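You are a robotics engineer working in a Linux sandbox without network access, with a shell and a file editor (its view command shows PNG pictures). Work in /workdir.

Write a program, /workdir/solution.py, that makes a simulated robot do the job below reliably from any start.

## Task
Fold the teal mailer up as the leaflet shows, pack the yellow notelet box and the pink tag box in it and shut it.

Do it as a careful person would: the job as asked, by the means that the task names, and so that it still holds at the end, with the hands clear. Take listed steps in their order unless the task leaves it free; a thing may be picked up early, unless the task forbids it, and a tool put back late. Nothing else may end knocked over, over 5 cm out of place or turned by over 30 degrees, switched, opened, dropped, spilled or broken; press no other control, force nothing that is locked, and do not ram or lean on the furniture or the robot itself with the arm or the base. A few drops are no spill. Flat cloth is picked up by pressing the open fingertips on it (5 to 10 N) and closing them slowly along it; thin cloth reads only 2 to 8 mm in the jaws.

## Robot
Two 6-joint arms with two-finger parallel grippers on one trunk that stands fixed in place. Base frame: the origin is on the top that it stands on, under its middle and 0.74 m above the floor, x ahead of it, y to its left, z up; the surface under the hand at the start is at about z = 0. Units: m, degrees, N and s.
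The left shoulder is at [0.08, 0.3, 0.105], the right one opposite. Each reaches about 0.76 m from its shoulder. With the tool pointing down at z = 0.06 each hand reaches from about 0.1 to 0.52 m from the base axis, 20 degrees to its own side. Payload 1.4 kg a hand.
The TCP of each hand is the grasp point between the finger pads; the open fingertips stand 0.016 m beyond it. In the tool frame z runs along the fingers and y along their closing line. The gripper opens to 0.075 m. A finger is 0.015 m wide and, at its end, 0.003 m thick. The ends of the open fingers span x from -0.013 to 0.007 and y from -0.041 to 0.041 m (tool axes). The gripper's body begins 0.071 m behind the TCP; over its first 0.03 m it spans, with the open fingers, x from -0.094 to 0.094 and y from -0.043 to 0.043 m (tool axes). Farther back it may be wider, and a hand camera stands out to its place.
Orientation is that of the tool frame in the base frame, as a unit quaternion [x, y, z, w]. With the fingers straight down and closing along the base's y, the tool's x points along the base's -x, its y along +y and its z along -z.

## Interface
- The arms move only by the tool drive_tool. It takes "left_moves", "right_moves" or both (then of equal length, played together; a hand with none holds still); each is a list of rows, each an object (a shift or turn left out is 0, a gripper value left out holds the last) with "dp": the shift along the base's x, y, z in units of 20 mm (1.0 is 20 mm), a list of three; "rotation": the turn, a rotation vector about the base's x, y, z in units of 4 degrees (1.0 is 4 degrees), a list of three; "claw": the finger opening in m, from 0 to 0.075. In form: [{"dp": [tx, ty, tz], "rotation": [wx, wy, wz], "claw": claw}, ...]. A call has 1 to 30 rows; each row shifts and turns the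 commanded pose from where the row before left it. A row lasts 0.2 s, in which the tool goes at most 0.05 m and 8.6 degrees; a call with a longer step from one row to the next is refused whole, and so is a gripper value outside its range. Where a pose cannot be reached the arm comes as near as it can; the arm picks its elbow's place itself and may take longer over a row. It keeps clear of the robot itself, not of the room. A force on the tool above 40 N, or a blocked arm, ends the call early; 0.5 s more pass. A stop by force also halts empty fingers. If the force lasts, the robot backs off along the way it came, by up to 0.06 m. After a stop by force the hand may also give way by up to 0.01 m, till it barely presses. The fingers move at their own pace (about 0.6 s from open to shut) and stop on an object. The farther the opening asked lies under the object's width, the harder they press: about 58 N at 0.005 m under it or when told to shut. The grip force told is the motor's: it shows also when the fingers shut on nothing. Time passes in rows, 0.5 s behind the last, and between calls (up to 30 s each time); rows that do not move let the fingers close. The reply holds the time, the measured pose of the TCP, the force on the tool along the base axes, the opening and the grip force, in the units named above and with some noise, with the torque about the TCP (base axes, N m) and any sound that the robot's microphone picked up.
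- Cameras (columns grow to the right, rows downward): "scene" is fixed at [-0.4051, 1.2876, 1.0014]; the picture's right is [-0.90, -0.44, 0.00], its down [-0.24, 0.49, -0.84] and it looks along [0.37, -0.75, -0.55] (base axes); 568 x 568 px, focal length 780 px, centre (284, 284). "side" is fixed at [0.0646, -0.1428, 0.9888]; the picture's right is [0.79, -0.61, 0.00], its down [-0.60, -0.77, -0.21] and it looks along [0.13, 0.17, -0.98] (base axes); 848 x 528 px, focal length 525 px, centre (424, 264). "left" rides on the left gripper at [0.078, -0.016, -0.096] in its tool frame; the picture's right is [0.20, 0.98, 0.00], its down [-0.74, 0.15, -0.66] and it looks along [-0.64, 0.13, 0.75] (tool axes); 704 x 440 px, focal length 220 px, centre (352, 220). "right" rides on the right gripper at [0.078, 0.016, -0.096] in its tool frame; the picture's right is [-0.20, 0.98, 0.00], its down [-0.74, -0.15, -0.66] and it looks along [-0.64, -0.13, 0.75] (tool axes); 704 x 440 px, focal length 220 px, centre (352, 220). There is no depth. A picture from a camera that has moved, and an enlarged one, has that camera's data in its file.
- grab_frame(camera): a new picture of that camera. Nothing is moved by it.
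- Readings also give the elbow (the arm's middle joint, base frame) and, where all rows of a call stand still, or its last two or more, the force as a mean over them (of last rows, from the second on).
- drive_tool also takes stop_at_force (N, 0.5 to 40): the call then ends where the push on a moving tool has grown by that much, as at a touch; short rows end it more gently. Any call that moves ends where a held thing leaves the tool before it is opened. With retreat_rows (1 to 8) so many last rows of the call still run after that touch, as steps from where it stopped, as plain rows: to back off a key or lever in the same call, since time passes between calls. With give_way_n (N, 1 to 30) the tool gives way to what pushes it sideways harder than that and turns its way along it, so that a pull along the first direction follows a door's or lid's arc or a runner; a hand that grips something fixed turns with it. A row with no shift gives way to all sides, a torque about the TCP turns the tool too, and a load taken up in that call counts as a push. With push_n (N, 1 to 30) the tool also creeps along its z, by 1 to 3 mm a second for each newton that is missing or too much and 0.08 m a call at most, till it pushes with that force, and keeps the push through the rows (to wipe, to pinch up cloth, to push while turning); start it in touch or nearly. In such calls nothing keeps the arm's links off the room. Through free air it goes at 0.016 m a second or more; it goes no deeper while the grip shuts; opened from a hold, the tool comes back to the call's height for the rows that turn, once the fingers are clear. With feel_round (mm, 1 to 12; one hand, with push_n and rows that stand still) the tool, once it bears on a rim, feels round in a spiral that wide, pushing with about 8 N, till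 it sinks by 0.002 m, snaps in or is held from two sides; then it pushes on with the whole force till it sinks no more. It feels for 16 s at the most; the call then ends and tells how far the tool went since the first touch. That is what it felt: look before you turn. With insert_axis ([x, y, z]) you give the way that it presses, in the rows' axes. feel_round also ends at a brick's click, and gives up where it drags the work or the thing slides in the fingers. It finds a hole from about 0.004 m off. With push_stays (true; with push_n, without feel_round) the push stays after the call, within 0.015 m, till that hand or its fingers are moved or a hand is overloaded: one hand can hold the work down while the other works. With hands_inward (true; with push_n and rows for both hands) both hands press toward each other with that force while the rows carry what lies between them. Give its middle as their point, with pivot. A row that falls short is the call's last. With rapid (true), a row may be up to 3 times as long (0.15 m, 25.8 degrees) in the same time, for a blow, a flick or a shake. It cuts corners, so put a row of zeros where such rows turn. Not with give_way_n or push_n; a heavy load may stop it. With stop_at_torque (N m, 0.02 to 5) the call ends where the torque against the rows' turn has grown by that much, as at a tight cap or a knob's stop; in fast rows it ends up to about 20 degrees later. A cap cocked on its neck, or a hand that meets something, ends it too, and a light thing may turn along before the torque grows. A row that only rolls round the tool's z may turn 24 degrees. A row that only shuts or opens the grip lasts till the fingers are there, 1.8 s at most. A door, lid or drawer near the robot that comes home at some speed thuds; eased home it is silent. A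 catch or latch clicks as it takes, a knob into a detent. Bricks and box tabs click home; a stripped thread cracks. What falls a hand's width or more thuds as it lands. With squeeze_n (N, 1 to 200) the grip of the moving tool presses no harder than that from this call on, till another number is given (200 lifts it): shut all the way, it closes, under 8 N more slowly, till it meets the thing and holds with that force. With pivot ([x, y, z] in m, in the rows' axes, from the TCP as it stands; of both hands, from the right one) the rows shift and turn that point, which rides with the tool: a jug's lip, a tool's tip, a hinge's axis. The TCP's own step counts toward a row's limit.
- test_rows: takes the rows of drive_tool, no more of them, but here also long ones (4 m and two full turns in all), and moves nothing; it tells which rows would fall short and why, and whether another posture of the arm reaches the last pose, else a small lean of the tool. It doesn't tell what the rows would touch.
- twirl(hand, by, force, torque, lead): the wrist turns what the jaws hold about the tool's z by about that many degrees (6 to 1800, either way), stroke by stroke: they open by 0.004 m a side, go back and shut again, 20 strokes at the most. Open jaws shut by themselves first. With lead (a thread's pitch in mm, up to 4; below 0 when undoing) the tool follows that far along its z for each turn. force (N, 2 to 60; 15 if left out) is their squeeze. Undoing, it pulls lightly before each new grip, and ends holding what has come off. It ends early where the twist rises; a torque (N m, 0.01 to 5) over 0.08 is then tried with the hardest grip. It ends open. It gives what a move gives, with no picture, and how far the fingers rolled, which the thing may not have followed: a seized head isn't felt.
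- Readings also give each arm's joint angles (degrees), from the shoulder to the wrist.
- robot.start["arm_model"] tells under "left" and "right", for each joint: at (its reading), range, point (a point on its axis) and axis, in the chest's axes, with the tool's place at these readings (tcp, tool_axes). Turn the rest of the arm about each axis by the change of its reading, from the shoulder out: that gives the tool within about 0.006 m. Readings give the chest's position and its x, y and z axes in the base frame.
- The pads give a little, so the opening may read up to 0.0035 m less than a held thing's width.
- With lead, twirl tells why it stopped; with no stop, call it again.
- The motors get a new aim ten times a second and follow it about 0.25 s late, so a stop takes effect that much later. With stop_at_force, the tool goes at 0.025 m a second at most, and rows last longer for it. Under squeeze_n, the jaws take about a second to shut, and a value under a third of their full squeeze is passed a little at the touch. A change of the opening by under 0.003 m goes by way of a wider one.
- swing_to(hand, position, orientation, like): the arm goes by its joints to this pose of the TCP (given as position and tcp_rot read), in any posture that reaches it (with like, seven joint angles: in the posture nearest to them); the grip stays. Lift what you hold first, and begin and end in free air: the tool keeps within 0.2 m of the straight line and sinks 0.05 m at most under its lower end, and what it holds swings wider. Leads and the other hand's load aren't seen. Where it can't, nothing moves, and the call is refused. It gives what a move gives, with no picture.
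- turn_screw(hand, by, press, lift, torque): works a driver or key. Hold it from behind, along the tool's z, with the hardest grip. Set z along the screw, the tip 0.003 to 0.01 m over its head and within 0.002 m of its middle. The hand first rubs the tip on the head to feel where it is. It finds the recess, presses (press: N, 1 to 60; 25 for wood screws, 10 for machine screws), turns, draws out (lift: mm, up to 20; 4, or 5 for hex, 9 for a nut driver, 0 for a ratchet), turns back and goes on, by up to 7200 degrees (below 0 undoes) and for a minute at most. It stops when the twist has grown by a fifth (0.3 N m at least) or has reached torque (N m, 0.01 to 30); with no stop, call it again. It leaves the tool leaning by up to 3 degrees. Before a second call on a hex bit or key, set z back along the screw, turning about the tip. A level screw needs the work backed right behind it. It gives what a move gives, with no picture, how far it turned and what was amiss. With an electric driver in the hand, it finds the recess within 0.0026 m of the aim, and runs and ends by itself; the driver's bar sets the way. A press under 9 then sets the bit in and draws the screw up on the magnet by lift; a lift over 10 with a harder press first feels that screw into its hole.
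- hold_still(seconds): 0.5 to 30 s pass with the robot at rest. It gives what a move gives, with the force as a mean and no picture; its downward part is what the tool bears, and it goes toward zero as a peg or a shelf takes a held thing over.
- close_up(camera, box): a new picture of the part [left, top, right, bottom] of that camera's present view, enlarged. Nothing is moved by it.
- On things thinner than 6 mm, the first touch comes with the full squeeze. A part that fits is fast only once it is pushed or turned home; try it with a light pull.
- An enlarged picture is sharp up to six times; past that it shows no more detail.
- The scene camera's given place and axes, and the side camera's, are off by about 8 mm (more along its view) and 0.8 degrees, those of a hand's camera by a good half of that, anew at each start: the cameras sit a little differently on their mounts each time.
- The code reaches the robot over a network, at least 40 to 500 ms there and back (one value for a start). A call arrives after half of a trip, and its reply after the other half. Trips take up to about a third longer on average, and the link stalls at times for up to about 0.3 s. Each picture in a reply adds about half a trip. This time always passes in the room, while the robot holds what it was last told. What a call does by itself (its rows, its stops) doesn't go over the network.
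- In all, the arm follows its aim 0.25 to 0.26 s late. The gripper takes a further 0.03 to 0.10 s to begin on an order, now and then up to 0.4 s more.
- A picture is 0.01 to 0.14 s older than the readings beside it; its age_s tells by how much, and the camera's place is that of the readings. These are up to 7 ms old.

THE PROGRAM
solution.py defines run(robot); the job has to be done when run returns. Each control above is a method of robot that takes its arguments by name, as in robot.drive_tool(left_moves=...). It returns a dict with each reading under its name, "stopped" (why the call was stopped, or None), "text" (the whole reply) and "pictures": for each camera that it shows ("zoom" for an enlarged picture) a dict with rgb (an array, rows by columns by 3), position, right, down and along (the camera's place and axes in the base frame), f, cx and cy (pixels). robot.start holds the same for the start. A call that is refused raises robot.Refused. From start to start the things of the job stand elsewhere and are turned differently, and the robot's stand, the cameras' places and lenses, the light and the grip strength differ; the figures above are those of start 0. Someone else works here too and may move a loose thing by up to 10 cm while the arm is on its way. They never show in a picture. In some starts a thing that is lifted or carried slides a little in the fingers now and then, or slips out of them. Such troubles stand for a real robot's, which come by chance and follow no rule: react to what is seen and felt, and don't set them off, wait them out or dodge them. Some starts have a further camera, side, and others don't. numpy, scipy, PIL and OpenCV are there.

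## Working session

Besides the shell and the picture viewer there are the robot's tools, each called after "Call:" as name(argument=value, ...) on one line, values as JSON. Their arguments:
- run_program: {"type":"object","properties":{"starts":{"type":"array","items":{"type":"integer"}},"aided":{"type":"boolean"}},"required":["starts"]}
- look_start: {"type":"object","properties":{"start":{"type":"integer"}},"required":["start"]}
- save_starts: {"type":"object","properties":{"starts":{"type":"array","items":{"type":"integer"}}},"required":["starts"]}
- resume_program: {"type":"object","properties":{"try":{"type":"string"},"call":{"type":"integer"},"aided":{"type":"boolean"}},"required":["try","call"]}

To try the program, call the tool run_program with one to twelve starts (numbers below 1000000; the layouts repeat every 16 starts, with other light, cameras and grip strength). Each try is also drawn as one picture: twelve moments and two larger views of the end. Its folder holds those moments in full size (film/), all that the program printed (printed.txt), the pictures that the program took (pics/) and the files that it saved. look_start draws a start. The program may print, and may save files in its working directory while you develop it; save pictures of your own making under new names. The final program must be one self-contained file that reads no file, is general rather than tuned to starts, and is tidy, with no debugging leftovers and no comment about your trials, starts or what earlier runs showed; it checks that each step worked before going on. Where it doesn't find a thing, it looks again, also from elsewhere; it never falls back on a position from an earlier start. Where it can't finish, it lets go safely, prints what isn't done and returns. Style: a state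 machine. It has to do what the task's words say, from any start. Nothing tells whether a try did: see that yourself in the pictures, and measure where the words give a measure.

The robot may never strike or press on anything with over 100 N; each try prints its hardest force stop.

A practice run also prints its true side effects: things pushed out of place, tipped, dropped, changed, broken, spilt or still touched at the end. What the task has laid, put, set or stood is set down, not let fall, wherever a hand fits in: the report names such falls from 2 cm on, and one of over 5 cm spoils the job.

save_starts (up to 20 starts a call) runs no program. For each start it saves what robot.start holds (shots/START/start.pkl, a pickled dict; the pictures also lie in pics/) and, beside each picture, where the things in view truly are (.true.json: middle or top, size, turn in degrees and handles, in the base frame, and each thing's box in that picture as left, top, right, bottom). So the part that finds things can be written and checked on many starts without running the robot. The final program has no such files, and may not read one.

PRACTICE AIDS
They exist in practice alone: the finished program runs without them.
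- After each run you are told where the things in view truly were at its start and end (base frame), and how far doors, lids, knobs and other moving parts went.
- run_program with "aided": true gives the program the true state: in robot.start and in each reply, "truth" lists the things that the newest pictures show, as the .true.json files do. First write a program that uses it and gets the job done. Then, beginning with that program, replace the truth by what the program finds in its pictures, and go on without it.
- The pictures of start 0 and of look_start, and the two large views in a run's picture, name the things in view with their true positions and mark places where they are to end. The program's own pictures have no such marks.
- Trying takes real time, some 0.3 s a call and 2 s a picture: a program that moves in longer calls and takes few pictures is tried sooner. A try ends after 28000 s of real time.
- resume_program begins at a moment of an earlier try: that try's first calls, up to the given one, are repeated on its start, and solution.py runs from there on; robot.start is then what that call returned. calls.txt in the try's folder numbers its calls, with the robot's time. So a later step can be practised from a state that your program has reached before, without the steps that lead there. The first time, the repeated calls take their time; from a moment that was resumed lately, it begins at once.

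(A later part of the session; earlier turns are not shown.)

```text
truly, at the end (base frame, m): teal mailer middle [0.271, -0.001, 0.002], turned -83.0 degrees; yellow notelet box middle [0.269, -0.005, 0.012], turned 97.0 degrees; teal mailer inside top [0.275, -0.001, 0.003], turned -83.0 degrees; pink tag box middle [0.272, -0.004, 0.029], turned -82.0 degrees; teal mailer left wall top middle [0.26, 0.084, 0.06], turned to 88.8 degrees (shut 90.0, open 0.0); teal mailer right wall top middle [0.281, -0.086, 0.06], turned to 89.3 degrees (shut 90.0, open 0.0); teal mailer left outer wall middle [0.26, 0.087, 0.031], turned to 89.5 degrees (shut 90.0, open 0.0); teal mailer left back ear middle [0.292, 0.087, 0.03], turned to 89.5 degrees (shut 90.0, open 0.0); teal mailer right front ear middle [0.25, -0.089, 0.029], turned to 89.5 degrees (shut 90.0, open 0.0); teal mailer right outer wall middle [0.281, -0.089, 0.031], turned to 89.5 degrees (shut 90.0, open 0.0); teal mailer left inner wall middle [0.261, 0.08, 0.031], turned to 90.5 degrees (shut 90.0, open 0.0); teal mailer left front ear middle [0.229, 0.08, 0.029], turned to 89.5 degrees (shut 90.0, open 0.0); teal mailer left lid wing middle [0.264, 0.071, 0.037], turned to 103.2 degrees (shut 90.0, open 0.0); teal mailer right inner wall middle [0.281, -0.082, 0.031], turned to 90.0 degrees (shut 90.0, open 0.0); teal mailer right lid wing middle [0.282, -0.072, 0.037], turned to 103.1 degrees (shut 90.0, open 0.0); teal mailer right back ear middle [0.313, -0.082, 0.03], turned to 89.5 degrees (shut 90.0, open 0.0)
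truly, parts that move: teal mailer left front ear turns from 90 (shut) to 0 (open) degrees: -0 at the start, -40.7 to 161 on the way, 89.5 at the end; teal mailer left wall top turns from 90 (shut) to 0 (open) degrees: 0 at the start, -0.3 to 91.6 on the way, 88.8 at the end; teal mailer left outer wall turns from 90 (shut) to 0 (open) degrees: -0 at the start, -0.1 to 90.4 on the way, 89.5 at the end; teal mailer left inner wall turns from 90 (shut) to 0 (open) degrees: 0 at the start, 0 to 106.1 on the way, 90.5 at the end; teal mailer front wall turns from 90 (shut) to 0 (open) degrees: 0 at the start, 0 to 149.9 on the way, 91.3 at the end; teal mailer left back ear turns from 90 (shut) to 0 (open) degrees: 0 at the start, 0 to 172 on the way, 89.5 at the end; teal mailer back wall turns from 90 (shut) to 0 (open) degrees: -0 at the start, -0.1 to 89.3 on the way, 89.3 at the end; teal mailer left lid wing turns from 90 (shut) to 0 (open) degrees: 0 at the start, 0 to 172 on the way, 103.2 at the end
 at 254,-4,-89
== front_wall
768s over t59,-21,28
794s fit 594/656 [-5, -8]
794s LOOK fw89 bw41 lbe90 rfe-20 rbe101
794s at 254,-4,-89
== front_ear
817s over t52,-41,12
850s fit 568/681 [-6, -10]
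869s fit 1180/1322 [-30, -17]
869s LOOK fw85 bw41 lfe-17 lbe90 rfe99 rbe100
869s at 254,-4,-89
== front_ear
893s over t-53,-38,14
910s over t-47,-59,43
942s fit 611/647 [-11, -7]
962s fit 1233/1309 [-20, -14]
962s LOOK fw90 bw41 lfe94 lbe90 rfe99 rbe99
962s at 255,-4,-89
== side_wall
974s grip 0.0022 t-86,55,44
982s rocked t-93,26,29
986s under t194,5,8
993s curled t77,30,28
999s released t78,30,27
1004s shut 0.0084 t81,30,19
1012s pressed 0.0116 t86,28,8
1038s fit 522/637 [-575, -580, -9, -7, -8]
1038s LOOK fw89 bw84 lfe91 lbe87 rfe90 rbe90 row90 rwt87 riw92
1038s at 261,-3,-90
== side_wall
1050s grip 0.0082 t83,29,15
1055s rocked t90,27,15
1059s under t-195,7,7
1065s curled t-78,32,28
1071s released t-79,31,27
1076s shut 0.0085 t-79,30,20
1085s pressed 0.0114 t-87,27,7
1110s fit 611/699 [-580, -34]
1110s LOOK fw88 bw83 lfe90 lbe90 low90 lwt87 liw92 rfe90 rbe90 row90 rwt87 riw92
1110s at 269,-4,-88
== fill
1115s box seen True off [ 4. 12. -1.]
1115s right room 13 tilt 0 lean False
1122s grasp 0.0537 t457,-166,3
1130s over 0.0533 t-5,-4,92
1135s down t-2,-2,6
1160s fit 625/710 []
1160s LOOK fw88 bw83 lfe90 lbe90 low90 lwt87 liw92 rfe90 rbe90 row90 rwt87 riw92
1160s at 269,-4,-88
1160s inside 1.19
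== fill
1164s box seen True off [0. 3. 0.]
1164s left room 18 tilt 0 lean False
1171s grasp 0.0442 t-344,-1,4
1178s over 0.0442 t3,-4,93
1182s down t1,0,25
1208s fit 619/706 []
1208s LOOK fw88 bw83 lfe90 lbe90 low90 lwt87 liw92 rfe90 rbe90 row90 rwt87 riw92
1208s at 269,-4,-88
1208s inside 1.35
== shut
1217s grip 0.0022 t-60,68,103
1232s width 0.0045 t58,59,102
1248s width 0.0046 t-58,60,100
1260s sight 700/835 [84, 46, 4]
1260s sighted
1268s tuck 40 r 40 t19,-24,147
1270s tuck 70 r 40 t19,-15,127
1272s tuck 97 r 39 t15,-6,113
1274s tuck 115 r 37 t14,2,109
1286s backed t22,76,40
1291s entered t17,-22,65
1297s pressed t20,-21,65
1340s fit 601/683 [-898, -328, -9, -168, -12, -35, -15, -13, -57]
1364s fit 1188/1356 [-840, -674, -17, -119, -27, -52, -11, -62, -15]
1364s LOOK fw89 bw85 l92 tf79 lfe90 lbe90 llw108 low90 lwt87 liw92 rfe90 rbe90 rlw107 row90 rwt87 riw92
1364s at 275,-1,-87
== finish
1440s fit 639/745 []
1440s LOOK fw90 bw91 l88 tf88 lfe90 lbe90 llw117 low90 lwt87 liw92 rfe90 rbe90 rlw112 row90 rwt87 riw92
1440s at 276,0,-83
The mailer is folded, packed and shut.

start 106: the program ran to its end; ended at 1778 s after 538 calls; force stops 0; side effects: none; picture: runs/083_start106/film.png
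truly, at the start (base frame, m): teal mailer middle [0.437, -0.261, 0.002], turned 4.0 degrees; yellow notelet box middle [0.225, -0.18, 0.009], turned -131.0 degrees; teal mailer inside top [0.437, -0.257, 0.003], turned 4.0 degrees; pink tag box middle [0.779, -0.107, 0.009], turned -55.0 degrees; teal mailer front wall middle [0.442, -0.346, 0.002], turned to 0.0 degrees (shut 90.0, open 0.0); teal mailer left outer wall middle [0.32, -0.268, 0.002], turned to -0.0 degrees (shut 90.0, open 0.0); teal mailer left front ear middle [0.332, -0.352, 0.002], turned to -0.0 degrees (shut 90.0, open 0.0); mailer leaflet middle [0.5, 0.182, 0.133], turned 8.0 degrees; teal mailer left wall top middle [0.287, -0.27, 0.002], turned to 0.0 degrees (shut 90.0, open 0.0); teal mailer back wall middle [0.431, -0.175, 0.002], turned to -0.0 degrees (shut 90.0, open 0.0); teal mailer left back ear middle [0.322, -0.183, 0.002], turned to 0.0 degrees (shut 90.0, open 0.0); teal mailer left inner wall middle [0.256, -0.272, 0.002], turned to 0.0 degrees (shut 90.0, open 0.0); teal mailer right front ear middle [0.552, -0.338, 0.002], turned to -0.0 degrees (shut 90.0, open 0.0); teal mailer right outer wall middle [0.554, -0.253, 0.002], turned to -0.0 degrees (shut 90.0, open 0.0); teal mailer right back ear middle [0.541, -0.17, 0.002], turned to 0.0 degrees (shut 90.0, open 0.0); teal mailer right wall top middle [0.586, -0.251, 0.002], turned to 0.0 degrees (shut 90.0, open 0.0)
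truly, at the end (base frame, m): teal mailer middle [0.258, 0.002, 0.002], turned -86.0 degrees; yellow notelet box middle [0.085, -0.172, 0.009], turned -55.0 degrees; teal mailer inside top [0.262, 0.003, 0.003], turned -86.0 degrees; pink tag box middle [0.779, -0.107, 0.009], turned -55.0 degrees; teal mailer left lid wing middle [0.319, 0.105, 0.115], turned to 0.1 degrees (shut 90.0, open 0.0); teal mailer right lid wing middle [0.334, -0.091, 0.115], turned to 0.1 degrees (shut 90.0, open 0.0); teal mailer left wall top middle [0.252, 0.087, 0.06], turned to 88.6 degrees (shut 90.0, open 0.0); teal mailer right wall top middle [0.265, -0.083, 0.06], turned to 86.9 degrees (shut 90.0, open 0.0); teal mailer left outer wall middle [0.252, 0.091, 0.031], turned to 89.5 degrees (shut 90.0, open 0.0); teal mailer left back ear middle [0.286, 0.09, 0.032], turned to 89.4 degrees (shut 90.0, open 0.0); teal mailer right outer wall middle [0.265, -0.086, 0.031], turned to 89.5 degrees (shut 90.0, open 0.0); teal mailer left inner wall middle [0.252, 0.083, 0.031], turned to 90.7 degrees (shut 90.0, open 0.0); teal mailer right front ear middle [0.231, -0.085, 0.031], turned to 89.5 degrees (shut 90.0, open 0.0); teal mailer left front ear middle [0.218, 0.085, 0.031], turned to 89.4 degrees (shut 90.0, open 0.0); teal mailer right inner wall middle [0.265, -0.079, 0.031], turned to 92.4 degrees (shut 90.0, open 0.0); teal mailer right back ear middle [0.299, -0.08, 0.032], turned to 89.4 degrees (shut 90.0, open 0.0)
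truly, parts that move: teal mailer front wall turns from 90 (shut) to 0 (open) degrees: 0 at the start, 0 to 146.9 on the way, 85.9 at the end; teal mailer left outer wall turns from 90 (shut) to 0 (open) degrees: -0 at the start, -0.3 to 90.6 on the way, 89.5 at the end; teal mailer left front ear turns from 90 (shut) to 0 (open) degrees: -0 at the start, -27.9 to 170.7 on the way, 89.4 at the end; teal mailer left wall top turns from 90 (shut) to 0 (open) degrees: 0 at the start, -0.1 to 91.1 on the way, 88.6 at the end; teal mailer back wall turns from 90 (shut) to 0 (open) degrees: -0 at the start, -0 to 87.3 on the way, 84.1 at the end; teal mailer left back ear turns from 90 (shut) to 0 (open) degrees: 0 at the start, 0 to 172 on the way, 89.4 at the end; teal mailer left inner wall turns from 90 (shut) to 0 (open) degrees: 0 at the start, -0.1 to 113.6 on the way, 90.7 at the end; teal mailer right front ear turns from 90 (shut) to 0 (open) degrees: -0 at the start, -27.9 to 166.6 on the way, 89.5 at the end
1061s at 198,-3,-92
== walls
1071s grip 0.0018 t88,86,11
1074s raised t88,62,31
1076s dragged t84,61,31
1092s over t-54,74,24
1097s second ear t98,61,26
1115s tipped t96,-37,137
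1142s down t83,43,32
1179s fit 617/692 [-1159, -6, -7, -1042, -9, -118, -9]
1179s LOOK fw26 bw41 lbe99 rbe95
1179s at 242,-3,-88
== front_wall
1225s over t62,-25,27
1251s fit 545/662 [-336, -5]
1251s LOOK fw88 bw41 lfe-10 lbe99 rfe-13 rbe95
1251s at 243,-3,-87
== front_ear
1275s over t51,-40,13
1309s fit 635/718 [-10, -5]
1329s fit 1127/1333 [-30, -14]
1329s LOOK fw82 bw41 lfe-13 lbe99 rfe98 rbe94
1329s at 244,-1,-86
== front_ear
1358s over t-50,-42,12
1378s over t-48,-57,43
1413s fit 523/666 [-13, -13]
1435s fit 1103/1319 [-15, -19]
1435s LOOK fw88 bw41 lfe99 lbe99 rfe97 rbe94
1435s at 244,-1,-87
== side_wall
1447s grip 0.0023 t-86,56,43
1456s rocked t-92,27,28
1460s under t193,3,9
1467s curled t76,29,29
1473s released t78,30,27
1479s shut 0.0085 t79,32,21
1488s pressed 0.0115 t85,22,4
1515s fit 462/607 [-1790, -544, -7, -1217, -8]
1515s LOOK fw88 bw84 lfe96 lbe88 rfe90 rbe90 row90 rwt87 riw92
1515s at 248,1,-86
== side_wall
1527s grip 0.0086 t83,29,15
1534s rocked t88,29,14
1538s under t-192,55,18
1545s curled t-76,30,29
1550s released t-78,31,27
1556s shut 0.0084 t-78,30,19
1565s pressed 0.0114 t-84,25,6
1592s fit 501/652 [-584, -12]
1592s LOOK fw88 bw83 lfe90 lbe90 low90 lwt87 liw92 rfe90 rbe90 row90 rwt87 riw92
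1592s at 250,-2,-86
== fill
1605s box seen True off [ 18. -26.   4.]
1608s box seen True off [238. -93.  36.]
fill: the yellow notelet box is out of reach
1695s fit 503/657 []
1695s LOOK fw88 bw84 lfe90 lbe90 low90 lwt87 liw92 rfe90 rbe90 row90 rwt87 riw92
1695s at 251,-2,-86
== fill
fill: the yellow notelet box is out of reach
1716s fit 512/664 []
1716s LOOK fw88 bw84 lfe90 lbe90 low90 lwt87 liw92 rfe90 rbe90 row90 rwt87 riw92
1716s at 250,-2,-86
== fill
fill: the yellow notelet box is out of reach
1737s fit 495/666 []
1737s LOOK fw88 bw84 lfe90 lbe90 low90 lwt87 liw92 rfe90 rbe90 row90 rwt87 riw92
1737s at 250,-3,-86
== fill
fill: the yellow notelet box is out of reach
1757s fit 494/656 []
1757s LOOK fw88 bw84 lfe90 lbe90 low90 lwt87 liw92 rfe90 rbe90 row90 rwt87 riw92
1757s at 251,-2,-86
== fill
fill: the yellow notelet box is out of reach
1778s fit 504/660 []
1778s LOOK fw88 bw83 lfe90 lbe90 low90 lwt87 liw92 rfe90 rbe90 row90 rwt87 riw92
1778s at 250,-2,-86
== fill
Not done: the yellow notelet box is not packed; the pink tag box is not packed; the lid is not shut.

start 107: the program ran to its end; ended at 1318 s after 434 calls; force stops 0; side effects: none; picture: runs/083_start107/film.png
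truly, at the start (base frame, m): teal mailer middle [0.135, -0.13, 0.002], turned -110.0 degrees; yellow notelet box middle [0.279, 0.164, 0.009], turned 93.0 degrees; teal mailer inside top [0.138, -0.132, 0.003], turned -110.0 degrees; pink tag box middle [0.175, -0.521, 0.009], turned 30.0 degrees; teal mailer tuck flap middle [0.369, -0.215, 0.002], turned to -0.0 degrees (shut 90.0, open 0.0); teal mailer right lid wing middle [0.261, -0.281, 0.002], turned to 0.0 degrees (shut 90.0, open 0.0); mailer leaflet middle [0.538, -0.169, 0.133], turned -77.0 degrees; teal mailer lid middle [0.294, -0.188, 0.002], turned to -0.0 degrees (shut 90.0, open 0.0); teal mailer left lid wing middle [0.328, -0.096, 0.002], turned to 0.0 degrees (shut 90.0, open 0.0); teal mailer right back ear middle [0.176, -0.262, 0.002], turned to 0.0 degrees (shut 90.0, open 0.0); teal mailer back wall middle [0.215, -0.16, 0.002], turned to -0.0 degrees (shut 90.0, open 0.0); teal mailer left back ear middle [0.251, -0.056, 0.002], turned to 0.0 degrees (shut 90.0, open 0.0); teal mailer right outer wall middle [0.095, -0.241, 0.002], turned to -0.0 degrees (shut 90.0, open 0.0); teal mailer right wall top middle [0.084, -0.271, 0.002], turned to 0.0 degrees (shut 90.0, open 0.0); teal mailer left inner wall middle [0.196, 0.04, 0.002], turned to 0.0 degrees (shut 90.0, open 0.0); teal mailer right inner wall middle [0.073, -0.301, 0.002], turned to 0.0 degrees (shut 90.0, open 0.0)
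truly, at the end (base frame, m): teal mailer middle [0.284, -0.008, 0.002], turned -81.0 degrees; yellow notelet box middle [0.288, -0.012, 0.012], turned 98.0 degrees; teal mailer inside top [0.288, -0.007, 0.003], turned -81.0 degrees; teal mailer right wall top middle [0.297, -0.092, 0.06], turned to 83.8 degrees (shut 90.0, open 0.0); teal mailer right front ear middle [0.267, -0.097, 0.029], turned to 89.5 degrees (shut 90.0, open 0.0); teal mailer left wall top middle [0.271, 0.076, 0.06], turned to 85.6 degrees (shut 90.0, open 0.0); teal mailer right outer wall middle [0.298, -0.095, 0.031], turned to 89.5 degrees (shut 90.0, open 0.0); teal mailer right inner wall middle [0.297, -0.088, 0.032], turned to 95.4 degrees (shut 90.0, open 0.0); teal mailer right lid wing middle [0.298, -0.079, 0.037], turned to 103.1 degrees (shut 90.0, open 0.0); teal mailer left outer wall middle [0.271, 0.08, 0.031], turned to 89.5 degrees (shut 90.0, open 0.0); teal mailer right back ear middle [0.329, -0.087, 0.03], turned to 89.5 degrees (shut 90.0, open 0.0); teal mailer left back ear middle [0.303, 0.081, 0.03], turned to 89.5 degrees (shut 90.0, open 0.0); teal mailer left inner wall middle [0.272, 0.073, 0.032], turned to 93.6 degrees (shut 90.0, open 0.0); teal mailer left front ear middle [0.241, 0.072, 0.029], turned to 89.5 degrees (shut 90.0, open 0.0); teal mailer left lid wing middle [0.276, 0.064, 0.037], turned to 103.2 degrees (shut 90.0, open 0.0); mailer leaflet middle [0.539, -0.169, 0.133], turned -78.0 degrees
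truly, parts that move: teal mailer tuck flap turns from 90 (shut) to 0 (open) degrees: -0 at the start, -0 to 115.9 on the way, 86.4 at the end; teal mailer right lid wing turns from 90 (shut) to 0 (open) degrees: 0 at the start, -0.1 to 172 on the way, 103.1 at the end; teal mailer lid turns from 90 (shut) to 0 (open) degrees: -0 at the start, -2.4 to 98.5 on the way, 93 at the end; teal mailer left lid wing turns from 90 (shut) to 0 (open) degrees: 0 at the start, 0 to 172 on the way, 103.2 at the end; teal mailer right back ear turns from 90 (shut) to 0 (open) degrees: 0 at the start, 0 to 172 on the way, 89.5 at the end; teal mailer back wall turns from 90 (shut) to 0 (open) degrees: -0 at the start, -0 to 89.3 on the way, 89.3 at the end; teal mailer left back ear turns from 90 (shut) to 0 (open) degrees: 0 at the start, 0 to 172 on the way, 89.5 at the end; teal mailer right outer wall turns from 90 (shut) to 0 (open) degrees: -0 at the start, -0 to 90.5 on the way, 89.5 at the end
e100
600s at 256,-3,-90
== front_wall
644s over t59,-24,28
669s fit 579/667 [-4, -6]
669s LOOK fw88 bw41 lbe91 rfe-11 rbe100
669s at 256,-3,-90
== front_ear
692s over t51,-38,15
726s fit 546/693 [-16, -12]
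745s fit 1100/1340 [-25, -15]
745s LOOK fw82 bw41 lfe-12 lbe91 rfe95 rbe99
745s at 256,-2,-89
== front_ear
770s over t-51,-41,16
786s over t-48,-58,41
819s fit 600/665 [-19, -9]
839s fit 1198/1319 [-21, -19]
839s LOOK fw88 bw42 lfe96 lbe91 rfe95 rbe99
839s at 256,-2,-89
== side_wall
851s grip 0.0018 t-85,57,46
860s rocked t-93,29,32
863s under t192,4,7
870s curled t77,32,27
876s released t77,32,26
881s shut 0.0084 t76,32,21
890s pressed 0.0114 t87,27,7
914s fit 563/648 [-572, -572, -6, -10, -8]
914s LOOK fw86 bw84 lfe92 lbe88 rfe90 rbe90 row90 rwt87 riw92
914s at 269,-7,-90
== side_wall
926s grip 0.0087 t83,28,15
930s rocked t89,27,14
933s under t-195,7,8
940s curled t-78,30,29
946s released t-79,30,28
951s shut 0.0094 t-79,31,20
961s pressed 0.0113 t-86,24,4
986s fit 631/712 [-591, -23]
986s LOOK fw86 bw84 lfe90 lbe90 low90 lwt87 liw92 rfe90 rbe90 row90 rwt87 riw92
986s at 276,-12,-89
== fill
990s box seen True off [ 5. -4. -0.]
990s left room 20 tilt 10 lean False
997s grasp 0.0539 t-379,-9,4
1003s over 0.0539 t-2,-1,90
1007s down t-0,3,9
1031s fit 623/710 []
1031s LOOK fw86 bw84 lfe90 lbe90 low90 lwt87 liw92 rfe90 rbe90 row90 rwt87 riw92
1031s at 276,-12,-89
1031s inside 1.09
== fill
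1038s box seen True off [-5.  5. -1.]
1038s right room 20 tilt 10 lean False
1044s grasp 0.0444 t504,-115,4
1056s over 0.0444 t3,-4,90
1059s down t2,1,24
1083s fit 611/705 []
1083s LOOK fw86 bw84 lfe90 lbe90 low90 lwt87 liw92 rfe90 rbe90 row90 rwt87 riw92
1083s at 275,-12,-89
1083s inside 1.27
== shut
1093s grip 0.0021 t-63,66,102
1108s width 0.0045 t52,58,99
1126s width 0.0048 t-54,61,99
1138s sight 644/825 [85, 44, 5]
1138s sighted
1146s tuck 42 r 42 t16,-24,147
1148s tuck 72 r 43 t17,-15,126
1150s tuck 96 r 41 t15,-6,113
1153s tuck 115 r 38 t13,2,108
1162s backed t19,81,32
1167s entered t18,-23,66
1173s pressed t20,-23,62
1216s fit 600/678 [-886, -321, -12, -169, -9, -29, -12, -16, -4]
1241s fit 1177/1341 [-1861, -737, -13, -129, -14, -41, -37, -86, -42]
1241s LOOK fw87 bw85 l92 tf79 lfe90 lbe90 llw107 low90 lwt87 liw92 rfe90 rbe90 rlw110 row90 rwt87 riw92
1241s at 282,-11,-85
== finish
1318s fit 560/653 []
1318s LOOK fw90 bw92 l87 tf88 lfe90 lbe90 llw116 low90 lwt87 liw92 rfe90 rbe90 rlw118 row90 rwt87 riw92
1318s at 281,-10,-82
The mailer is folded, packed and shut.

start 108: the program ran to its end; ended at 1095 s after 387 calls; force stops 0; side effects: none; picture: runs/083_start108/film.png
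truly, at the start (base frame, m): teal mailer middle [0.152, -0.011, 0.002], turned -121.0 degrees; yellow notelet box middle [0.228, 0.32, 0.009], turned -1.0 degrees; teal mailer inside top [0.155, -0.013, 0.003], turned -121.0 degrees; pink tag box middle [0.298, -0.29, 0.009], turned -112.0 degrees; teal mailer tuck flap middle [0.366, -0.139, 0.002], turned to -0.0 degrees (shut 90.0, open 0.0); teal mailer right lid wing middle [0.248, -0.183, 0.002], turned to 0.0 degrees (shut 90.0, open 0.0); teal mailer left inner wall middle [0.244, 0.145, 0.002], turned to 0.0 degrees (shut 90.0, open 0.0); teal mailer lid middle [0.297, -0.098, 0.002], turned to -0.0 degrees (shut 90.0, open 0.0); teal mailer left wall top middle [0.228, 0.118, 0.002], turned to 0.0 degrees (shut 90.0, open 0.0); mailer leaflet middle [0.563, -0.043, 0.133], turned -78.0 degrees; teal mailer left outer wall middle [0.212, 0.09, 0.002], turned to -0.0 degrees (shut 90.0, open 0.0); teal mailer right back ear middle [0.168, -0.149, 0.002], turned to 0.0 degrees (shut 90.0, open 0.0); teal mailer left back ear middle [0.28, 0.04, 0.002], turned to 0.0 degrees (shut 90.0, open 0.0); teal mailer left lid wing middle [0.348, -0.014, 0.002], turned to 0.0 degrees (shut 90.0, open 0.0); teal mailer back wall middle [0.225, -0.055, 0.002], turned to -0.0 degrees (shut 90.0, open 0.0); teal mailer left front ear middle [0.135, 0.126, 0.002], turned to -0.0 degrees (shut 90.0, open 0.0)
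truly, at the end (base frame, m): teal mailer middle [0.291, -0.004, 0.002], turned -79.0 degrees; yellow notelet box middle [0.289, -0.004, 0.012], turned -82.0 degrees; teal mailer inside top [0.295, -0.003, 0.003], turned -79.0 degrees; pink tag box middle [0.292, -0.003, 0.029], turned -79.0 degrees; teal mailer right wall top middle [0.307, -0.087, 0.06], turned to 85.2 degrees (shut 90.0, open 0.0); teal mailer left wall top middle [0.275, 0.08, 0.06], turned to 87.4 degrees (shut 90.0, open 0.0); teal mailer right outer wall middle [0.308, -0.091, 0.031], turned to 89.5 degrees (shut 90.0, open 0.0); teal mailer left outer wall middle [0.275, 0.083, 0.031], turned to 89.5 degrees (shut 90.0, open 0.0); teal mailer left back ear middle [0.307, 0.086, 0.03], turned to 89.5 degrees (shut 90.0, open 0.0); teal mailer right inner wall middle [0.306, -0.084, 0.032], turned to 94.1 degrees (shut 90.0, open 0.0); teal mailer left inner wall middle [0.276, 0.076, 0.031], turned to 91.9 degrees (shut 90.0, open 0.0); teal mailer right lid wing middle [0.307, -0.074, 0.037], turned to 103.1 degrees (shut 90.0, open 0.0); teal mailer left front ear middle [0.245, 0.074, 0.029], turned to 89.5 degrees (shut 90.0, open 0.0); teal mailer left lid wing middle [0.28, 0.068, 0.037], turned to 103.2 degrees (shut 90.0, open 0.0); teal mailer right back ear middle [0.338, -0.081, 0.03], turned to 89.5 degrees (shut 90.0, open 0.0); teal mailer lid middle [0.293, -0.003, 0.058], turned to 92.8 degrees (shut 90.0, open 0.0)
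truly, parts that move: teal mailer tuck flap turns from 90 (shut) to 0 (open) degrees: -0 at the start, -0 to 114.5 on the way, 86.7 at the end; teal mailer right lid wing turns from 90 (shut) to 0 (open) degrees: 0 at the start, 0 to 172 on the way, 103.1 at the end; teal mailer left inner wall turns from 90 (shut) to 0 (open) degrees: 0 at the start, 0 to 112.9 on the way, 91.9 at the end; teal mailer lid turns from 90 (shut) to 0 (open) degrees: -0 at the start, -0.7 to 98.4 on the way, 92.8 at the end; teal mailer left wall top turns from 90 (shut) to 0 (open) degrees: 0 at the start, -0.2 to 90.4 on the way, 87.4 at the end; teal mailer left outer wall turns from 90 (shut) to 0 (open) degrees: -0 at the start, -0 to 90.5 on the way, 89.5 at the end; teal mailer right back ear turns from 90 (shut) to 0 (open) degrees: 0 at the start, 0 to 172 on the way, 89.5 at the end; teal mailer left back ear turns from 90 (shut) to 0 (open) degrees: 0 at the start, 0 to 172 on the way, 89.5 at the end
, -7]
419s LOOK fw28 bw40 lbe90 rbe99
419s at 251,-5,-89
== front_wall
463s over t62,-25,27
485s fit 540/645 [-10, -8]
485s LOOK fw88 bw41 lbe90 rfe-12 rbe99
485s at 252,-5,-89
== front_ear
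507s over t50,-38,14
538s fit 512/677 [-13, -11]
556s fit 1029/1289 [-21, -19]
556s LOOK fw83 bw41 lfe-12 lbe90 rfe97 rbe98
556s at 253,-4,-88
== front_ear
580s over t-51,-40,15
596s over t-49,-59,42
627s fit 561/642 [-14, -8]
645s fit 1133/1280 [-10, -11]
645s LOOK fw88 bw41 lfe98 lbe90 rfe96 rbe98
645s at 252,-4,-88
== side_wall
655s grip 0.002 t-85,57,45
664s rocked t-93,26,31
667s under t195,5,9
674s curled t79,30,28
679s released t80,30,27
685s shut 0.0085 t77,32,21
694s pressed 0.0116 t85,23,5
716s fit 530/625 [-544, -529, -7, -25, -9]
716s LOOK fw87 bw84 lfe95 lbe86 rfe90 rbe90 row90 rwt87 riw92
716s at 267,-6,-91
== side_wall
728s grip 0.0087 t84,28,15
732s rocked t89,28,15
735s under t-195,6,8
741s curled t-78,32,28
747s released t-79,32,27
752s shut 0.0083 t-80,30,20
761s pressed 0.0115 t-83,29,8
786s fit 594/672 [-574, -20]
786s LOOK fw86 bw84 lfe90 lbe90 low90 lwt87 liw92 rfe90 rbe90 row90 rwt87 riw92
786s at 278,-9,-90
== fill
790s box seen True off [-0. -5.  0.]
790s left room 13 tilt 0 lean False
796s grasp 0.054 t-325,-26,4
806s over 0.0538 t29,-3,94
811s down t28,-0,9
835s fit 594/668 []
835s LOOK fw86 bw84 lfe90 lbe90 low90 lwt87 liw92 rfe90 rbe90 row90 rwt87 riw92
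835s at 278,-11,-89
835s inside 1.00
== fill
839s box seen True off [-3.  4.  0.]
839s right room 20 tilt 10 lean False
846s grasp 0.044 t282,7,3
849s over 0.0442 t1,-1,93
853s down t1,2,23
875s fit 596/669 []
875s LOOK fw86 bw84 lfe90 lbe90 low90 lwt87 liw92 rfe90 rbe90 row90 rwt87 riw92
875s at 279,-11,-89
875s inside 1.21
== shut
884s grip 0.0018 t-60,69,104
898s width 0.0052 t58,62,103
915s width 0.0053 t-58,64,104
926s sight 656/818 [85, 45, 4]
926s sighted
933s tuck 40 r 41 t18,-26,147
935s tuck 71 r 42 t19,-18,125
937s tuck 94 r 40 t16,-8,113
940s tuck 111 r 38 t15,-1,108
948s backed t17,76,31
953s entered t19,-23,66
958s pressed t20,-25,63
999s fit 580/676 [-788, -380, -9, -176, -10, -31, -10, -13, -4]
1022s fit 1154/1347 [-1580, -653, -13, -127, -16, -25, -5, -100, -37]
1022s LOOK fw87 bw85 l92 tf79 lfe90 lbe90 llw109 low90 lwt87 liw92 rfe90 rbe90 rlw109 row90 rwt87 riw92
1022s at 285,-6,-85
== finish
1095s fit 610/741 []
1095s LOOK fw90 bw92 l86 tf89 lfe90 lbe90 llw118 low90 lwt87 liw92 rfe90 rbe90 rlw117 row90 rwt87 riw92
1095s at 284,-5,-81
The mailer is folded, packed and shut.

start 109: the program ran to its end; ended at 1849 s after 668 calls; force stops 0; side effects: none; picture: runs/083_start109/film.png
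truly, at the start (base frame, m): teal mailer middle [0.186, 0.159, 0.002], turned 88.0 degrees; yellow notelet box middle [0.274, -0.077, 0.009], turned 145.0 degrees; teal mailer inside top [0.182, 0.159, 0.003], turned 88.0 degrees; pink tag box middle [0.003, 0.496, 0.009], turned 97.0 degrees; teal mailer right front ear middle [0.273, 0.267, 0.002], turned to -0.0 degrees (shut 90.0, open 0.0); teal mailer front wall middle [0.271, 0.157, 0.002], turned to 0.0 degrees (shut 90.0, open 0.0); teal mailer right wall top middle [0.19, 0.309, 0.002], turned to 0.0 degrees (shut 90.0, open 0.0); teal mailer right outer wall middle [0.189, 0.277, 0.002], turned to -0.0 degrees (shut 90.0, open 0.0); teal mailer right inner wall middle [0.191, 0.341, 0.002], turned to 0.0 degrees (shut 90.0, open 0.0); teal mailer left front ear middle [0.267, 0.047, 0.002], turned to -0.0 degrees (shut 90.0, open 0.0); teal mailer right back ear middle [0.105, 0.271, 0.002], turned to 0.0 degrees (shut 90.0, open 0.0); teal mailer back wall middle [0.101, 0.162, 0.002], turned to -0.0 degrees (shut 90.0, open 0.0); teal mailer left outer wall middle [0.183, 0.042, 0.002], turned to -0.0 degrees (shut 90.0, open 0.0); teal mailer left inner wall middle [0.181, -0.022, 0.002], turned to 0.0 degrees (shut 90.0, open 0.0); teal mailer left wall top middle [0.182, 0.009, 0.002], turned to 0.0 degrees (shut 90.0, open 0.0); star ornament middle [0.187, 0.38, -0.19], turned 90.0 degrees
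truly, at the end (base frame, m): teal mailer middle [0.316, -0.018, 0.002], turned -74.0 degrees; yellow notelet box middle [0.344, -0.019, 0.012], turned -74.0 degrees; teal mailer inside top [0.32, -0.017, 0.003], turned -74.0 degrees; pink tag box middle [0.35, -0.019, 0.029], turned -74.0 degrees; teal mailer right wall top middle [0.34, -0.1, 0.06], turned to 87.8 degrees (shut 90.0, open 0.0); teal mailer right front ear middle [0.31, -0.108, 0.029], turned to 89.5 degrees (shut 90.0, open 0.0); teal mailer right outer wall middle [0.341, -0.103, 0.031], turned to 89.5 degrees (shut 90.0, open 0.0); teal mailer right inner wall middle [0.339, -0.096, 0.031], turned to 91.5 degrees (shut 90.0, open 0.0); teal mailer left wall top middle [0.292, 0.064, 0.06], turned to 88.5 degrees (shut 90.0, open 0.0); teal mailer right lid wing middle [0.34, -0.086, 0.036], turned to 103.2 degrees (shut 90.0, open 0.0); teal mailer left outer wall middle [0.291, 0.067, 0.031], turned to 89.5 degrees (shut 90.0, open 0.0); teal mailer left back ear middle [0.323, 0.073, 0.03], turned to 89.6 degrees (shut 90.0, open 0.0); teal mailer right back ear middle [0.371, -0.09, 0.03], turned to 89.5 degrees (shut 90.0, open 0.0); teal mailer left inner wall middle [0.293, 0.06, 0.031], turned to 90.8 degrees (shut 90.0, open 0.0); teal mailer left front ear middle [0.262, 0.055, 0.029], turned to 89.5 degrees (shut 90.0, open 0.0); teal mailer left lid wing middle [0.3, 0.053, 0.036], turned to 103.2 degrees (shut 90.0, open 0.0)
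truly, parts that move: teal mailer right front ear turns from 90 (shut) to 0 (open) degrees: -0 at the start, -29.2 to 166.7 on the way, 89.5 at the end; teal mailer front wall turns from 90 (shut) to 0 (open) degrees: 0 at the start, 0 to 147.2 on the way, 91.3 at the end; teal mailer right wall top turns from 90 (shut) to 0 (open) degrees: 0 at the start, 0 to 98.2 on the way, 87.8 at the end; teal mailer right outer wall turns from 90 (shut) to 0 (open) degrees: -0 at the start, -0 to 90.1 on the way, 89.5 at the end; teal mailer right inner wall turns from 90 (shut) to 0 (open) degrees: 0 at the start, 0 to 111.1 on the way, 91.5 at the end; teal mailer left front ear turns from 90 (shut) to 0 (open) degrees: -0 at the start, -29.2 to 165 on the way, 89.5 at the end; teal mailer right back ear turns from 90 (shut) to 0 (open) degrees: 0 at the start, 0 to 172 on the way, 89.5 at the end; teal mailer back wall turns from 90 (shut) to 0 (open) degrees: -0 at the start, -0 to 87.3 on the way, 87.3 at the end
31,20
1358s pressed 0.0112 t-84,28,8
1380s fit 592/669 [-596, -36]
1380s LOOK fw86 bw84 lfe90 lbe90 low90 lwt87 liw92 rfe90 rbe90 row90 rwt87 riw92
1380s at 270,2,-92
== fill
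1384s box seen True off [ 0.  1. -1.]
1384s right room 20 tilt 10 lean False
1391s grasp 0.0537 t369,2,5
1397s over 0.0537 t4,-2,92
1401s down t-1,-0,10
1423s fit 576/680 []
1423s LOOK fw86 bw84 lfe90 lbe90 low90 lwt87 liw92 rfe90 rbe90 row90 rwt87 riw92
1423s at 270,2,-92
1423s inside 1.11
== fill
1428s box seen True off [-1. -3.  0.]
1428s left room 20 tilt 0 lean False
1434s grasp 0.044 t-481,-289,5
1445s over 0.0437 t2,1,92
1449s down t0,4,23
1472s fit 588/676 []
1472s LOOK fw86 bw84 lfe90 lbe90 low90 lwt87 liw92 rfe90 rbe90 row90 rwt87 riw92
1472s at 269,2,-92
1472s inside 1.23
== shut
1480s grip 0.0019 t-60,67,103
1494s width 0.0042 t53,64,99
1509s width 0.0 t-48,71,99
1523s width 0.0052 t-53,59,99
1534s sight 678/879 [84, 45, 3]
1534s sighted
1540s tuck 41 r 42 t20,-24,148
1543s tuck 70 r 42 t19,-14,127
1544s tuck 95 r 38 t17,-1,115
1546s tuck 115 r 34 t15,7,111
1557s backed t22,84,41
1561s entered t12,-24,73
1566s pressed t16,-21,69
1607s fit 452/540 [-208, -216, 33, 112, -8, 0, -6, 4, -6, 5, -6, 113, 15, 112, 112]
1607s LOOK fw87 bw85 l58 tf30 lfe90 lbe90 llw104 low90 lwt87 liw92 rfe90 rbe90 rlw103 row90 rwt87 riw92
1607s at 283,3,-83
== shut
1631s widths [0.005, 0.0048] t-55,14,98
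1640s sight 733/975 [83, 49, 19]
1640s sighted
1646s tuck 13 r 13 t13,5,152
1648s tuck 16 r 18 t14,-4,154
1651s tuck 16 r 17 t12,-3,153
1653s tuck 16 r 22 t11,-8,156
1654s tuck 17 r 19 t12,-6,154
1656s tuck 17 r 20 t12,-7,154
1659s tuck 13 r 19 t12,-6,155
shut: the tuck flap did not fold
1688s fit 494/621 [-6, -7, -79, -7, -8, -80, -6, -8]
1688s LOOK fw88 bw85 l58 tf38 lfe90 lbe90 llw107 low90 lwt87 liw92 rfe90 rbe90 rlw100 row90 rwt87 riw92
1688s at 301,-22,-96
== shut
1706s widths [0.005, 0.0045] t-56,15,95
1715s sight 688/889 [83, 49, 22]
1715s sighted
1722s tuck 55 r 30 t20,-14,138
1724s tuck 79 r 31 t20,-7,125
1725s tuck 99 r 29 t15,1,113
1727s tuck 113 r 30 t11,8,105
1736s backed t17,78,33
1740s entered t28,-24,61
1745s pressed t27,-23,63
1786s fit 584/686 [-9, -8, -8, -10, -7]
1786s LOOK fw85 bw86 l92 tf80 lfe90 lbe90 llw106 low90 lwt87 liw92 rfe90 rbe90 rlw107 row90 rwt87 riw92
1786s at 319,-19,-81
== finish
1849s fit 625/771 []
1849s LOOK fw90 bw93 l88 tf87 lfe90 lbe90 llw118 low90 lwt87 liw92 rfe90 rbe90 rlw117 row90 rwt87 riw92
1849s at 316,-21,-74
The mailer is folded, packed and shut.

start 110: the program ran to its end; ended at 1582 s after 551 calls; force stops 1, the hardest at 40 N; side effects: none; picture: runs/083_start110/film.png
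truly, at the start (base frame, m): teal mailer middle [0.238, 0.17, 0.002], turned 84.0 degrees; yellow notelet box middle [0.013, -0.121, 0.009], turned 91.0 degrees; teal mailer inside top [0.234, 0.17, 0.003], turned 84.0 degrees; pink tag box middle [0.14, 0.435, 0.009], turned 119.0 degrees; wood letter r middle [0.063, 0.47, -0.19], turned 90.0 degrees; wood letter y middle [0.125, 0.47, -0.19], turned 90.0 degrees; teal mailer left inner wall middle [0.218, -0.011, 0.002], turned to 0.0 degrees (shut 90.0, open 0.0); teal mailer left front ear middle [0.31, 0.051, 0.002], turned to -0.0 degrees (shut 90.0, open 0.0); teal mailer right inner wall middle [0.258, 0.35, 0.002], turned to 0.0 degrees (shut 90.0, open 0.0); teal mailer left wall top middle [0.222, 0.021, 0.002], turned to 0.0 degrees (shut 90.0, open 0.0); teal mailer right lid wing middle [0.08, 0.286, 0.002], turned to 0.0 degrees (shut 90.0, open 0.0); wood letter p middle [0.063, 0.4, -0.19], turned 90.0 degrees; wood letter y middle [0.125, 0.4, -0.19], turned 90.0 degrees; blue locking bar middle [0.0, 0.4, -0.183], turned 90.0 degrees; teal mailer right back ear middle [0.167, 0.288, 0.002], turned to 0.0 degrees (shut 90.0, open 0.0); wood letter h middle [0.187, -0.16, -0.19], turned 90.0 degrees
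truly, at the end (base frame, m): teal mailer middle [0.284, 0.029, 0.002], turned -80.0 degrees; yellow notelet box middle [0.285, 0.026, 0.012], turned 99.0 degrees; teal mailer inside top [0.288, 0.03, 0.003], turned -80.0 degrees; pink tag box middle [0.285, 0.029, 0.029], turned -83.0 degrees; teal mailer left wall top middle [0.27, 0.113, 0.06], turned to 88.7 degrees (shut 90.0, open 0.0); teal mailer left outer wall middle [0.269, 0.116, 0.031], turned to 89.5 degrees (shut 90.0, open 0.0); teal mailer left back ear middle [0.301, 0.118, 0.03], turned to 89.5 degrees (shut 90.0, open 0.0); teal mailer left inner wall middle [0.271, 0.109, 0.031], turned to 90.5 degrees (shut 90.0, open 0.0); teal mailer left lid wing middle [0.274, 0.101, 0.037], turned to 103.2 degrees (shut 90.0, open 0.0); teal mailer left front ear middle [0.239, 0.108, 0.029], turned to 89.5 degrees (shut 90.0, open 0.0); teal mailer right wall top middle [0.299, -0.055, 0.06], turned to 88.5 degrees (shut 90.0, open 0.0); teal mailer right front ear middle [0.268, -0.06, 0.029], turned to 89.5 degrees (shut 90.0, open 0.0); teal mailer right outer wall middle [0.299, -0.058, 0.031], turned to 89.5 degrees (shut 90.0, open 0.0); teal mailer right inner wall middle [0.298, -0.051, 0.031], turned to 90.8 degrees (shut 90.0, open 0.0); teal mailer lid middle [0.287, 0.03, 0.058], turned to 92.7 degrees (shut 90.0, open 0.0); teal mailer right lid wing middle [0.299, -0.042, 0.037], turned to 103.0 degrees (shut 90.0, open 0.0)
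truly, parts that move: teal mailer left inner wall turns from 90 (shut) to 0 (open) degrees: 0 at the start, -2.3 to 112.1 on the way, 90.5 at the end; teal mailer left front ear turns from 90 (shut) to 0 (open) degrees: -0 at the start, -28.7 to 169.2 on the way, 89.5 at the end; teal mailer right inner wall turns from 90 (shut) to 0 (open) degrees: 0 at the start, 0 to 108.2 on the way, 90.8 at the end; teal mailer left wall top turns from 90 (shut) to 0 (open) degrees: 0 at the start, -1.7 to 91.4 on the way, 88.7 at the end; teal mailer right lid wing turns from 90 (shut) to 0 (open) degrees: 0 at the start, 0 to 172 on the way, 103 at the end; teal mailer right back ear turns from 90 (shut) to 0 (open) degrees: 0 at the start, 0 to 172 on the way, 89.5 at the end; teal mailer right outer wall turns from 90 (shut) to 0 (open) degrees: -0 at the start, -0 to 90 on the way, 89.5 at the end; teal mailer right wall top turns from 90 (shut) to 0 (open) degrees: 0 at the start, 0 to 97.8 on the way, 88.5 at the end
d pose is now the measured one
936s fit 607/671 [-12, -8]
954s fit 1231/1326 [-17, -18]
954s LOOK fw88 bw39 lfe-13 lbe98 rfe45 rbe91
954s at 261,27,-88
== front_ear
978s over t50,-40,12
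1009s fit 587/686 [-10, -9]
1009s LOOK fw83 bw39 lfe-10 lbe97 rfe98 rbe92
1009s at 261,27,-88
== front_ear
1032s over t-51,-41,14
1048s over t-49,-57,41
1080s fit 623/657 [-9, -8]
1100s fit 1246/1323 [-21, -19]
1100s LOOK fw89 bw39 lfe100 lbe98 rfe98 rbe91
1100s at 262,27,-88
== side_wall
1111s grip 0.0022 t-87,58,40
1120s rocked t-96,27,27
1124s under t194,3,8
1130s curled t77,31,29
1135s released t78,32,28
1141s shut 0.0085 t79,31,21
1150s pressed 0.0121 t86,25,6
1174s fit 548/626 [-664, -670, -7, -8, -8]
1174s LOOK fw87 bw84 lfe96 lbe87 rfe90 rbe90 row90 rwt87 riw92
1174s at 267,25,-90
== side_wall
1187s grip 0.0085 t82,30,17
1191s rocked t87,30,16
1194s under t-194,7,6
1201s curled t-78,29,27
1206s released t-79,29,25
1212s shut 0.0087 t-81,30,19
1221s pressed 0.0115 t-86,28,7
1244s fit 640/683 [-496, -36]
1244s LOOK fw86 bw83 lfe90 lbe90 low90 lwt87 liw92 rfe90 rbe90 row90 rwt87 riw92
1244s at 275,26,-89
== fill
1248s box seen True off [0. 3. 2.]
1248s right room 20 tilt 10 lean False
1255s grasp 0.0538 t396,-21,4
1261s over 0.0538 t1,0,93
1265s down t1,3,9
1289s fit 649/700 []
1289s LOOK fw86 bw83 lfe90 lbe90 low90 lwt87 liw92 rfe90 rbe90 row90 rwt87 riw92
1289s at 275,26,-89
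1289s inside 1.24
== fill
1295s box seen True off [ -3. -10.   1.]
1295s left room 14 tilt 5 lean True
1308s grasp 0.0451 t-436,-143,6
1321s over 0.0451 t28,-1,91
1325s down t28,2,27
1348s fit 642/694 []
1348s LOOK fw86 bw83 lfe90 lbe90 low90 lwt87 liw92 rfe90 rbe90 row90 rwt87 riw92
1348s at 275,26,-89
1348s inside 1.20
== shut
1358s grip 0.002 t-60,68,103
1372s width 0.0047 t57,64,101
1395s width 0.0063 t-59,62,101
1407s sight 701/867 [84, 46, 4]
1407s sighted
1414s tuck 41 r 42 t19,-25,147
1417s tuck 70 r 43 t19,-16,126
1419s tuck 98 r 40 t17,-3,113
1421s tuck 114 r 38 t15,2,109
1432s backed t18,80,33
1436s entered t21,-25,62
1442s pressed t23,-24,64
1484s fit 602/690 [-1009, -349, -11, -62, -7, -44, -13, -6, -2]
1507s fit 1159/1370 [-969, -738, -16, -107, -15, -45, -12, -44, -16]
1507s LOOK fw87 bw84 l93 tf77 lfe90 lbe90 llw107 low90 lwt87 liw92 rfe90 rbe90 rlw110 row90 rwt87 riw92
1507s at 281,27,-85
== finish
1582s fit 653/811 []
1582s LOOK fw89 bw93 l86 tf89 lfe90 lbe90 llw116 low90 lwt87 liw92 rfe90 rbe90 rlw120 row90 rwt87 riw92
1582s at 279,27,-82
The mailer is folded, packed and shut.

start 111: the program ran to its end; ended at 2126 s after 790 calls; force stops 0; side effects: none; picture: runs/083_start111/film.png
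truly, at the start (base frame, m): teal mailer middle [0.217, 0.009, 0.002], turned 87.0 degrees; yellow notelet box middle [0.201, -0.343, 0.009], turned 94.0 degrees; teal mailer inside top [0.213, 0.009, 0.003], turned 87.0 degrees; pink tag box middle [0.238, 0.41, 0.009], turned -61.0 degrees; teal mailer left front ear middle [0.295, -0.105, 0.002], turned to -0.0 degrees (shut 90.0, open 0.0); teal mailer left inner wall middle [0.207, -0.172, 0.002], turned to 0.0 degrees (shut 90.0, open 0.0); teal mailer left wall top middle [0.209, -0.14, 0.002], turned to 0.0 degrees (shut 90.0, open 0.0); teal mailer left outer wall middle [0.21, -0.108, 0.002], turned to -0.0 degrees (shut 90.0, open 0.0); teal mailer right inner wall middle [0.228, 0.191, 0.002], turned to 0.0 degrees (shut 90.0, open 0.0); teal mailer front wall middle [0.302, 0.004, 0.002], turned to 0.0 degrees (shut 90.0, open 0.0); teal mailer right wall top middle [0.226, 0.159, 0.002], turned to 0.0 degrees (shut 90.0, open 0.0); teal mailer left back ear middle [0.127, -0.096, 0.002], turned to 0.0 degrees (shut 90.0, open 0.0); teal mailer right outer wall middle [0.224, 0.126, 0.002], turned to -0.0 degrees (shut 90.0, open 0.0); teal mailer right front ear middle [0.308, 0.114, 0.002], turned to -0.0 degrees (shut 90.0, open 0.0); teal mailer right back ear middle [0.14, 0.124, 0.002], turned to 0.0 degrees (shut 90.0, open 0.0); teal mailer back wall middle [0.132, 0.014, 0.002], turned to -0.0 degrees (shut 90.0, open 0.0)
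truly, at the end (base frame, m): teal mailer middle [0.264, -0.009, 0.002], turned -86.0 degrees; yellow notelet box middle [0.268, -0.002, 0.012], turned -89.0 degrees; teal mailer inside top [0.268, -0.009, 0.003], turned -86.0 degrees; pink tag box middle [0.238, 0.41, 0.009], turned -61.0 degrees; teal mailer right lid wing middle [0.34, -0.102, 0.115], turned to 0.0 degrees (shut 90.0, open 0.0); teal mailer left lid wing middle [0.327, 0.094, 0.115], turned to 0.1 degrees (shut 90.0, open 0.0); teal mailer right wall top middle [0.27, -0.094, 0.06], turned to 82.4 degrees (shut 90.0, open 0.0); teal mailer right outer wall middle [0.27, -0.097, 0.031], turned to 89.5 degrees (shut 90.0, open 0.0); teal mailer right front ear middle [0.236, -0.096, 0.031], turned to 89.5 degrees (shut 90.0, open 0.0); teal mailer right inner wall middle [0.269, -0.09, 0.032], turned to 96.8 degrees (shut 90.0, open 0.0); teal mailer right back ear middle [0.304, -0.091, 0.032], turned to 89.4 degrees (shut 90.0, open 0.0); teal mailer left wall top middle [0.258, 0.076, 0.06], turned to 87.8 degrees (shut 90.0, open 0.0); teal mailer left outer wall middle [0.258, 0.08, 0.031], turned to 89.5 degrees (shut 90.0, open 0.0); teal mailer left back ear middle [0.293, 0.078, 0.032], turned to 89.4 degrees (shut 90.0, open 0.0); teal mailer left inner wall middle [0.259, 0.072, 0.031], turned to 91.5 degrees (shut 90.0, open 0.0); teal mailer left front ear middle [0.224, 0.074, 0.031], turned to 89.4 degrees (shut 90.0, open 0.0)
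truly, parts that move: teal mailer left front ear turns from 90 (shut) to 0 (open) degrees: -0 at the start, -29.3 to 166.1 on the way, 89.4 at the end; teal mailer left inner wall turns from 90 (shut) to 0 (open) degrees: 0 at the start, -0.1 to 113.3 on the way, 91.5 at the end; teal mailer left wall top turns from 90 (shut) to 0 (open) degrees: 0 at the start, -0.4 to 89.6 on the way, 87.8 at the end; teal mailer left outer wall turns from 90 (shut) to 0 (open) degrees: -0 at the start, -0 to 90.6 on the way, 89.5 at the end; teal mailer right inner wall turns from 90 (shut) to 0 (open) degrees: 0 at the start, 0 to 111.7 on the way, 96.8 at the end; teal mailer front wall turns from 90 (shut) to 0 (open) degrees: 0 at the start, 0 to 147.3 on the way, 85.3 at the end; teal mailer right wall top turns from 90 (shut) to 0 (open) degrees: 0 at the start, -0.1 to 98.2 on the way, 82.4 at the end; teal mailer left back ear turns from 90 (shut) to 0 (open) degrees: 0 at the start, 0 to 172 on the way, 89.4 at the end
26s raised t88,64,30
828s dragged t84,63,32
842s over t-52,75,23
846s second ear t98,64,26
862s tipped t96,-35,137
887s down t83,44,30
920s fit 630/673 [-1056, -7, -7, -959, -8, -110, -9]
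920s LOOK fw26 bw41 lbe98 rbe92
920s at 247,-2,-90
== front_wall
963s over t61,-24,27
986s fit 571/645 [-11, -8]
986s LOOK fw88 bw41 lbe98 rfe-13 rbe93
986s at 248,-2,-90
== front_ear
1008s over t50,-39,14
1038s fit 544/687 [-4, -2]
1056s fit 1105/1318 [-21, -19]
1056s LOOK fw82 bw41 lfe-13 lbe98 rfe96 rbe91
1056s at 248,-1,-90
== front_ear
1081s over t-51,-40,15
1097s over t-47,-58,42
1127s fit 600/643 [-9, -8]
1146s fit 1193/1294 [-20, -15]
1146s LOOK fw89 bw41 lfe98 lbe98 rfe96 rbe91
1146s at 248,-1,-90
== side_wall
1157s grip 0.0024 t-87,57,42
1165s rocked t-95,27,29
1168s under t195,3,7
1175s curled t77,30,30
1180s released t77,31,29
1186s shut 0.0084 t79,30,21
1194s pressed 0.0116 t84,26,6
1217s fit 504/625 [-651, -645, -10, -6, -7]
1217s LOOK fw85 bw83 lfe96 lbe88 rfe90 rbe90 row90 rwt87 riw92
1217s at 255,-4,-90
== side_wall
1228s grip 0.0085 t83,29,15
1232s rocked t88,27,15
1236s under t-194,4,7
1242s curled t-77,31,29
1247s released t-79,31,28
1253s shut 0.0083 t-80,30,20
1262s pressed 0.0113 t-83,29,8
1285s fit 603/687 [-579, -33]
1285s LOOK fw85 bw83 lfe90 lbe90 low90 lwt87 liw92 rfe90 rbe90 row90 rwt87 riw92
1285s at 264,-5,-90
== fill
1291s box seen True off [ 0. -6.  1.]
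1291s right room 20 tilt 10 lean False
1297s grasp 0.0541 t341,-68,5
1306s over 0.0541 t2,1,93
1310s down t2,3,8
1332s fit 613/702 []
1332s LOOK fw85 bw83 lfe90 lbe90 low90 lwt87 liw92 rfe90 rbe90 row90 rwt87 riw92
1332s at 264,-5,-90
1332s inside 0.35
== fill
1572s box seen False off [10.  3. -1.]
1572s left room 20 tilt 10 lean False
1581s grasp 0.0547 t8,3,5
1583s over 0.0546 t5,4,93
1587s down t1,-1,6
1610s fit 589/701 []
1610s LOOK fw86 bw83 lfe90 lbe90 low90 lwt87 liw92 rfe90 rbe90 row90 rwt87 riw92
1610s at 265,-15,-87
1610s inside 0.34
== fill
1720s box seen True off [10.  7. -2.]
1720s left room 20 tilt 10 lean False
1727s grasp 0.0543 t-4,-5,5
1729s over 0.0543 t4,2,91
1733s down t1,-0,6
1755s fit 601/724 []
1755s LOOK fw86 bw82 lfe90 lbe90 low90 lwt87 liw92 rfe90 rbe90 row90 rwt87 riw92
1755s at 263,-15,-86
1755s inside 0.40
== fill
2100s box seen False off [ 0.  0. -0.]
2100s left room 20 tilt 10 lean False
2113s grasp 0.0542 t3,-12,5
2115s over 0.0542 t5,3,91
2119s down t1,-0,6
Not done: the yellow notelet box is not packed; the pink tag box is not packed; the lid is not shut.
```

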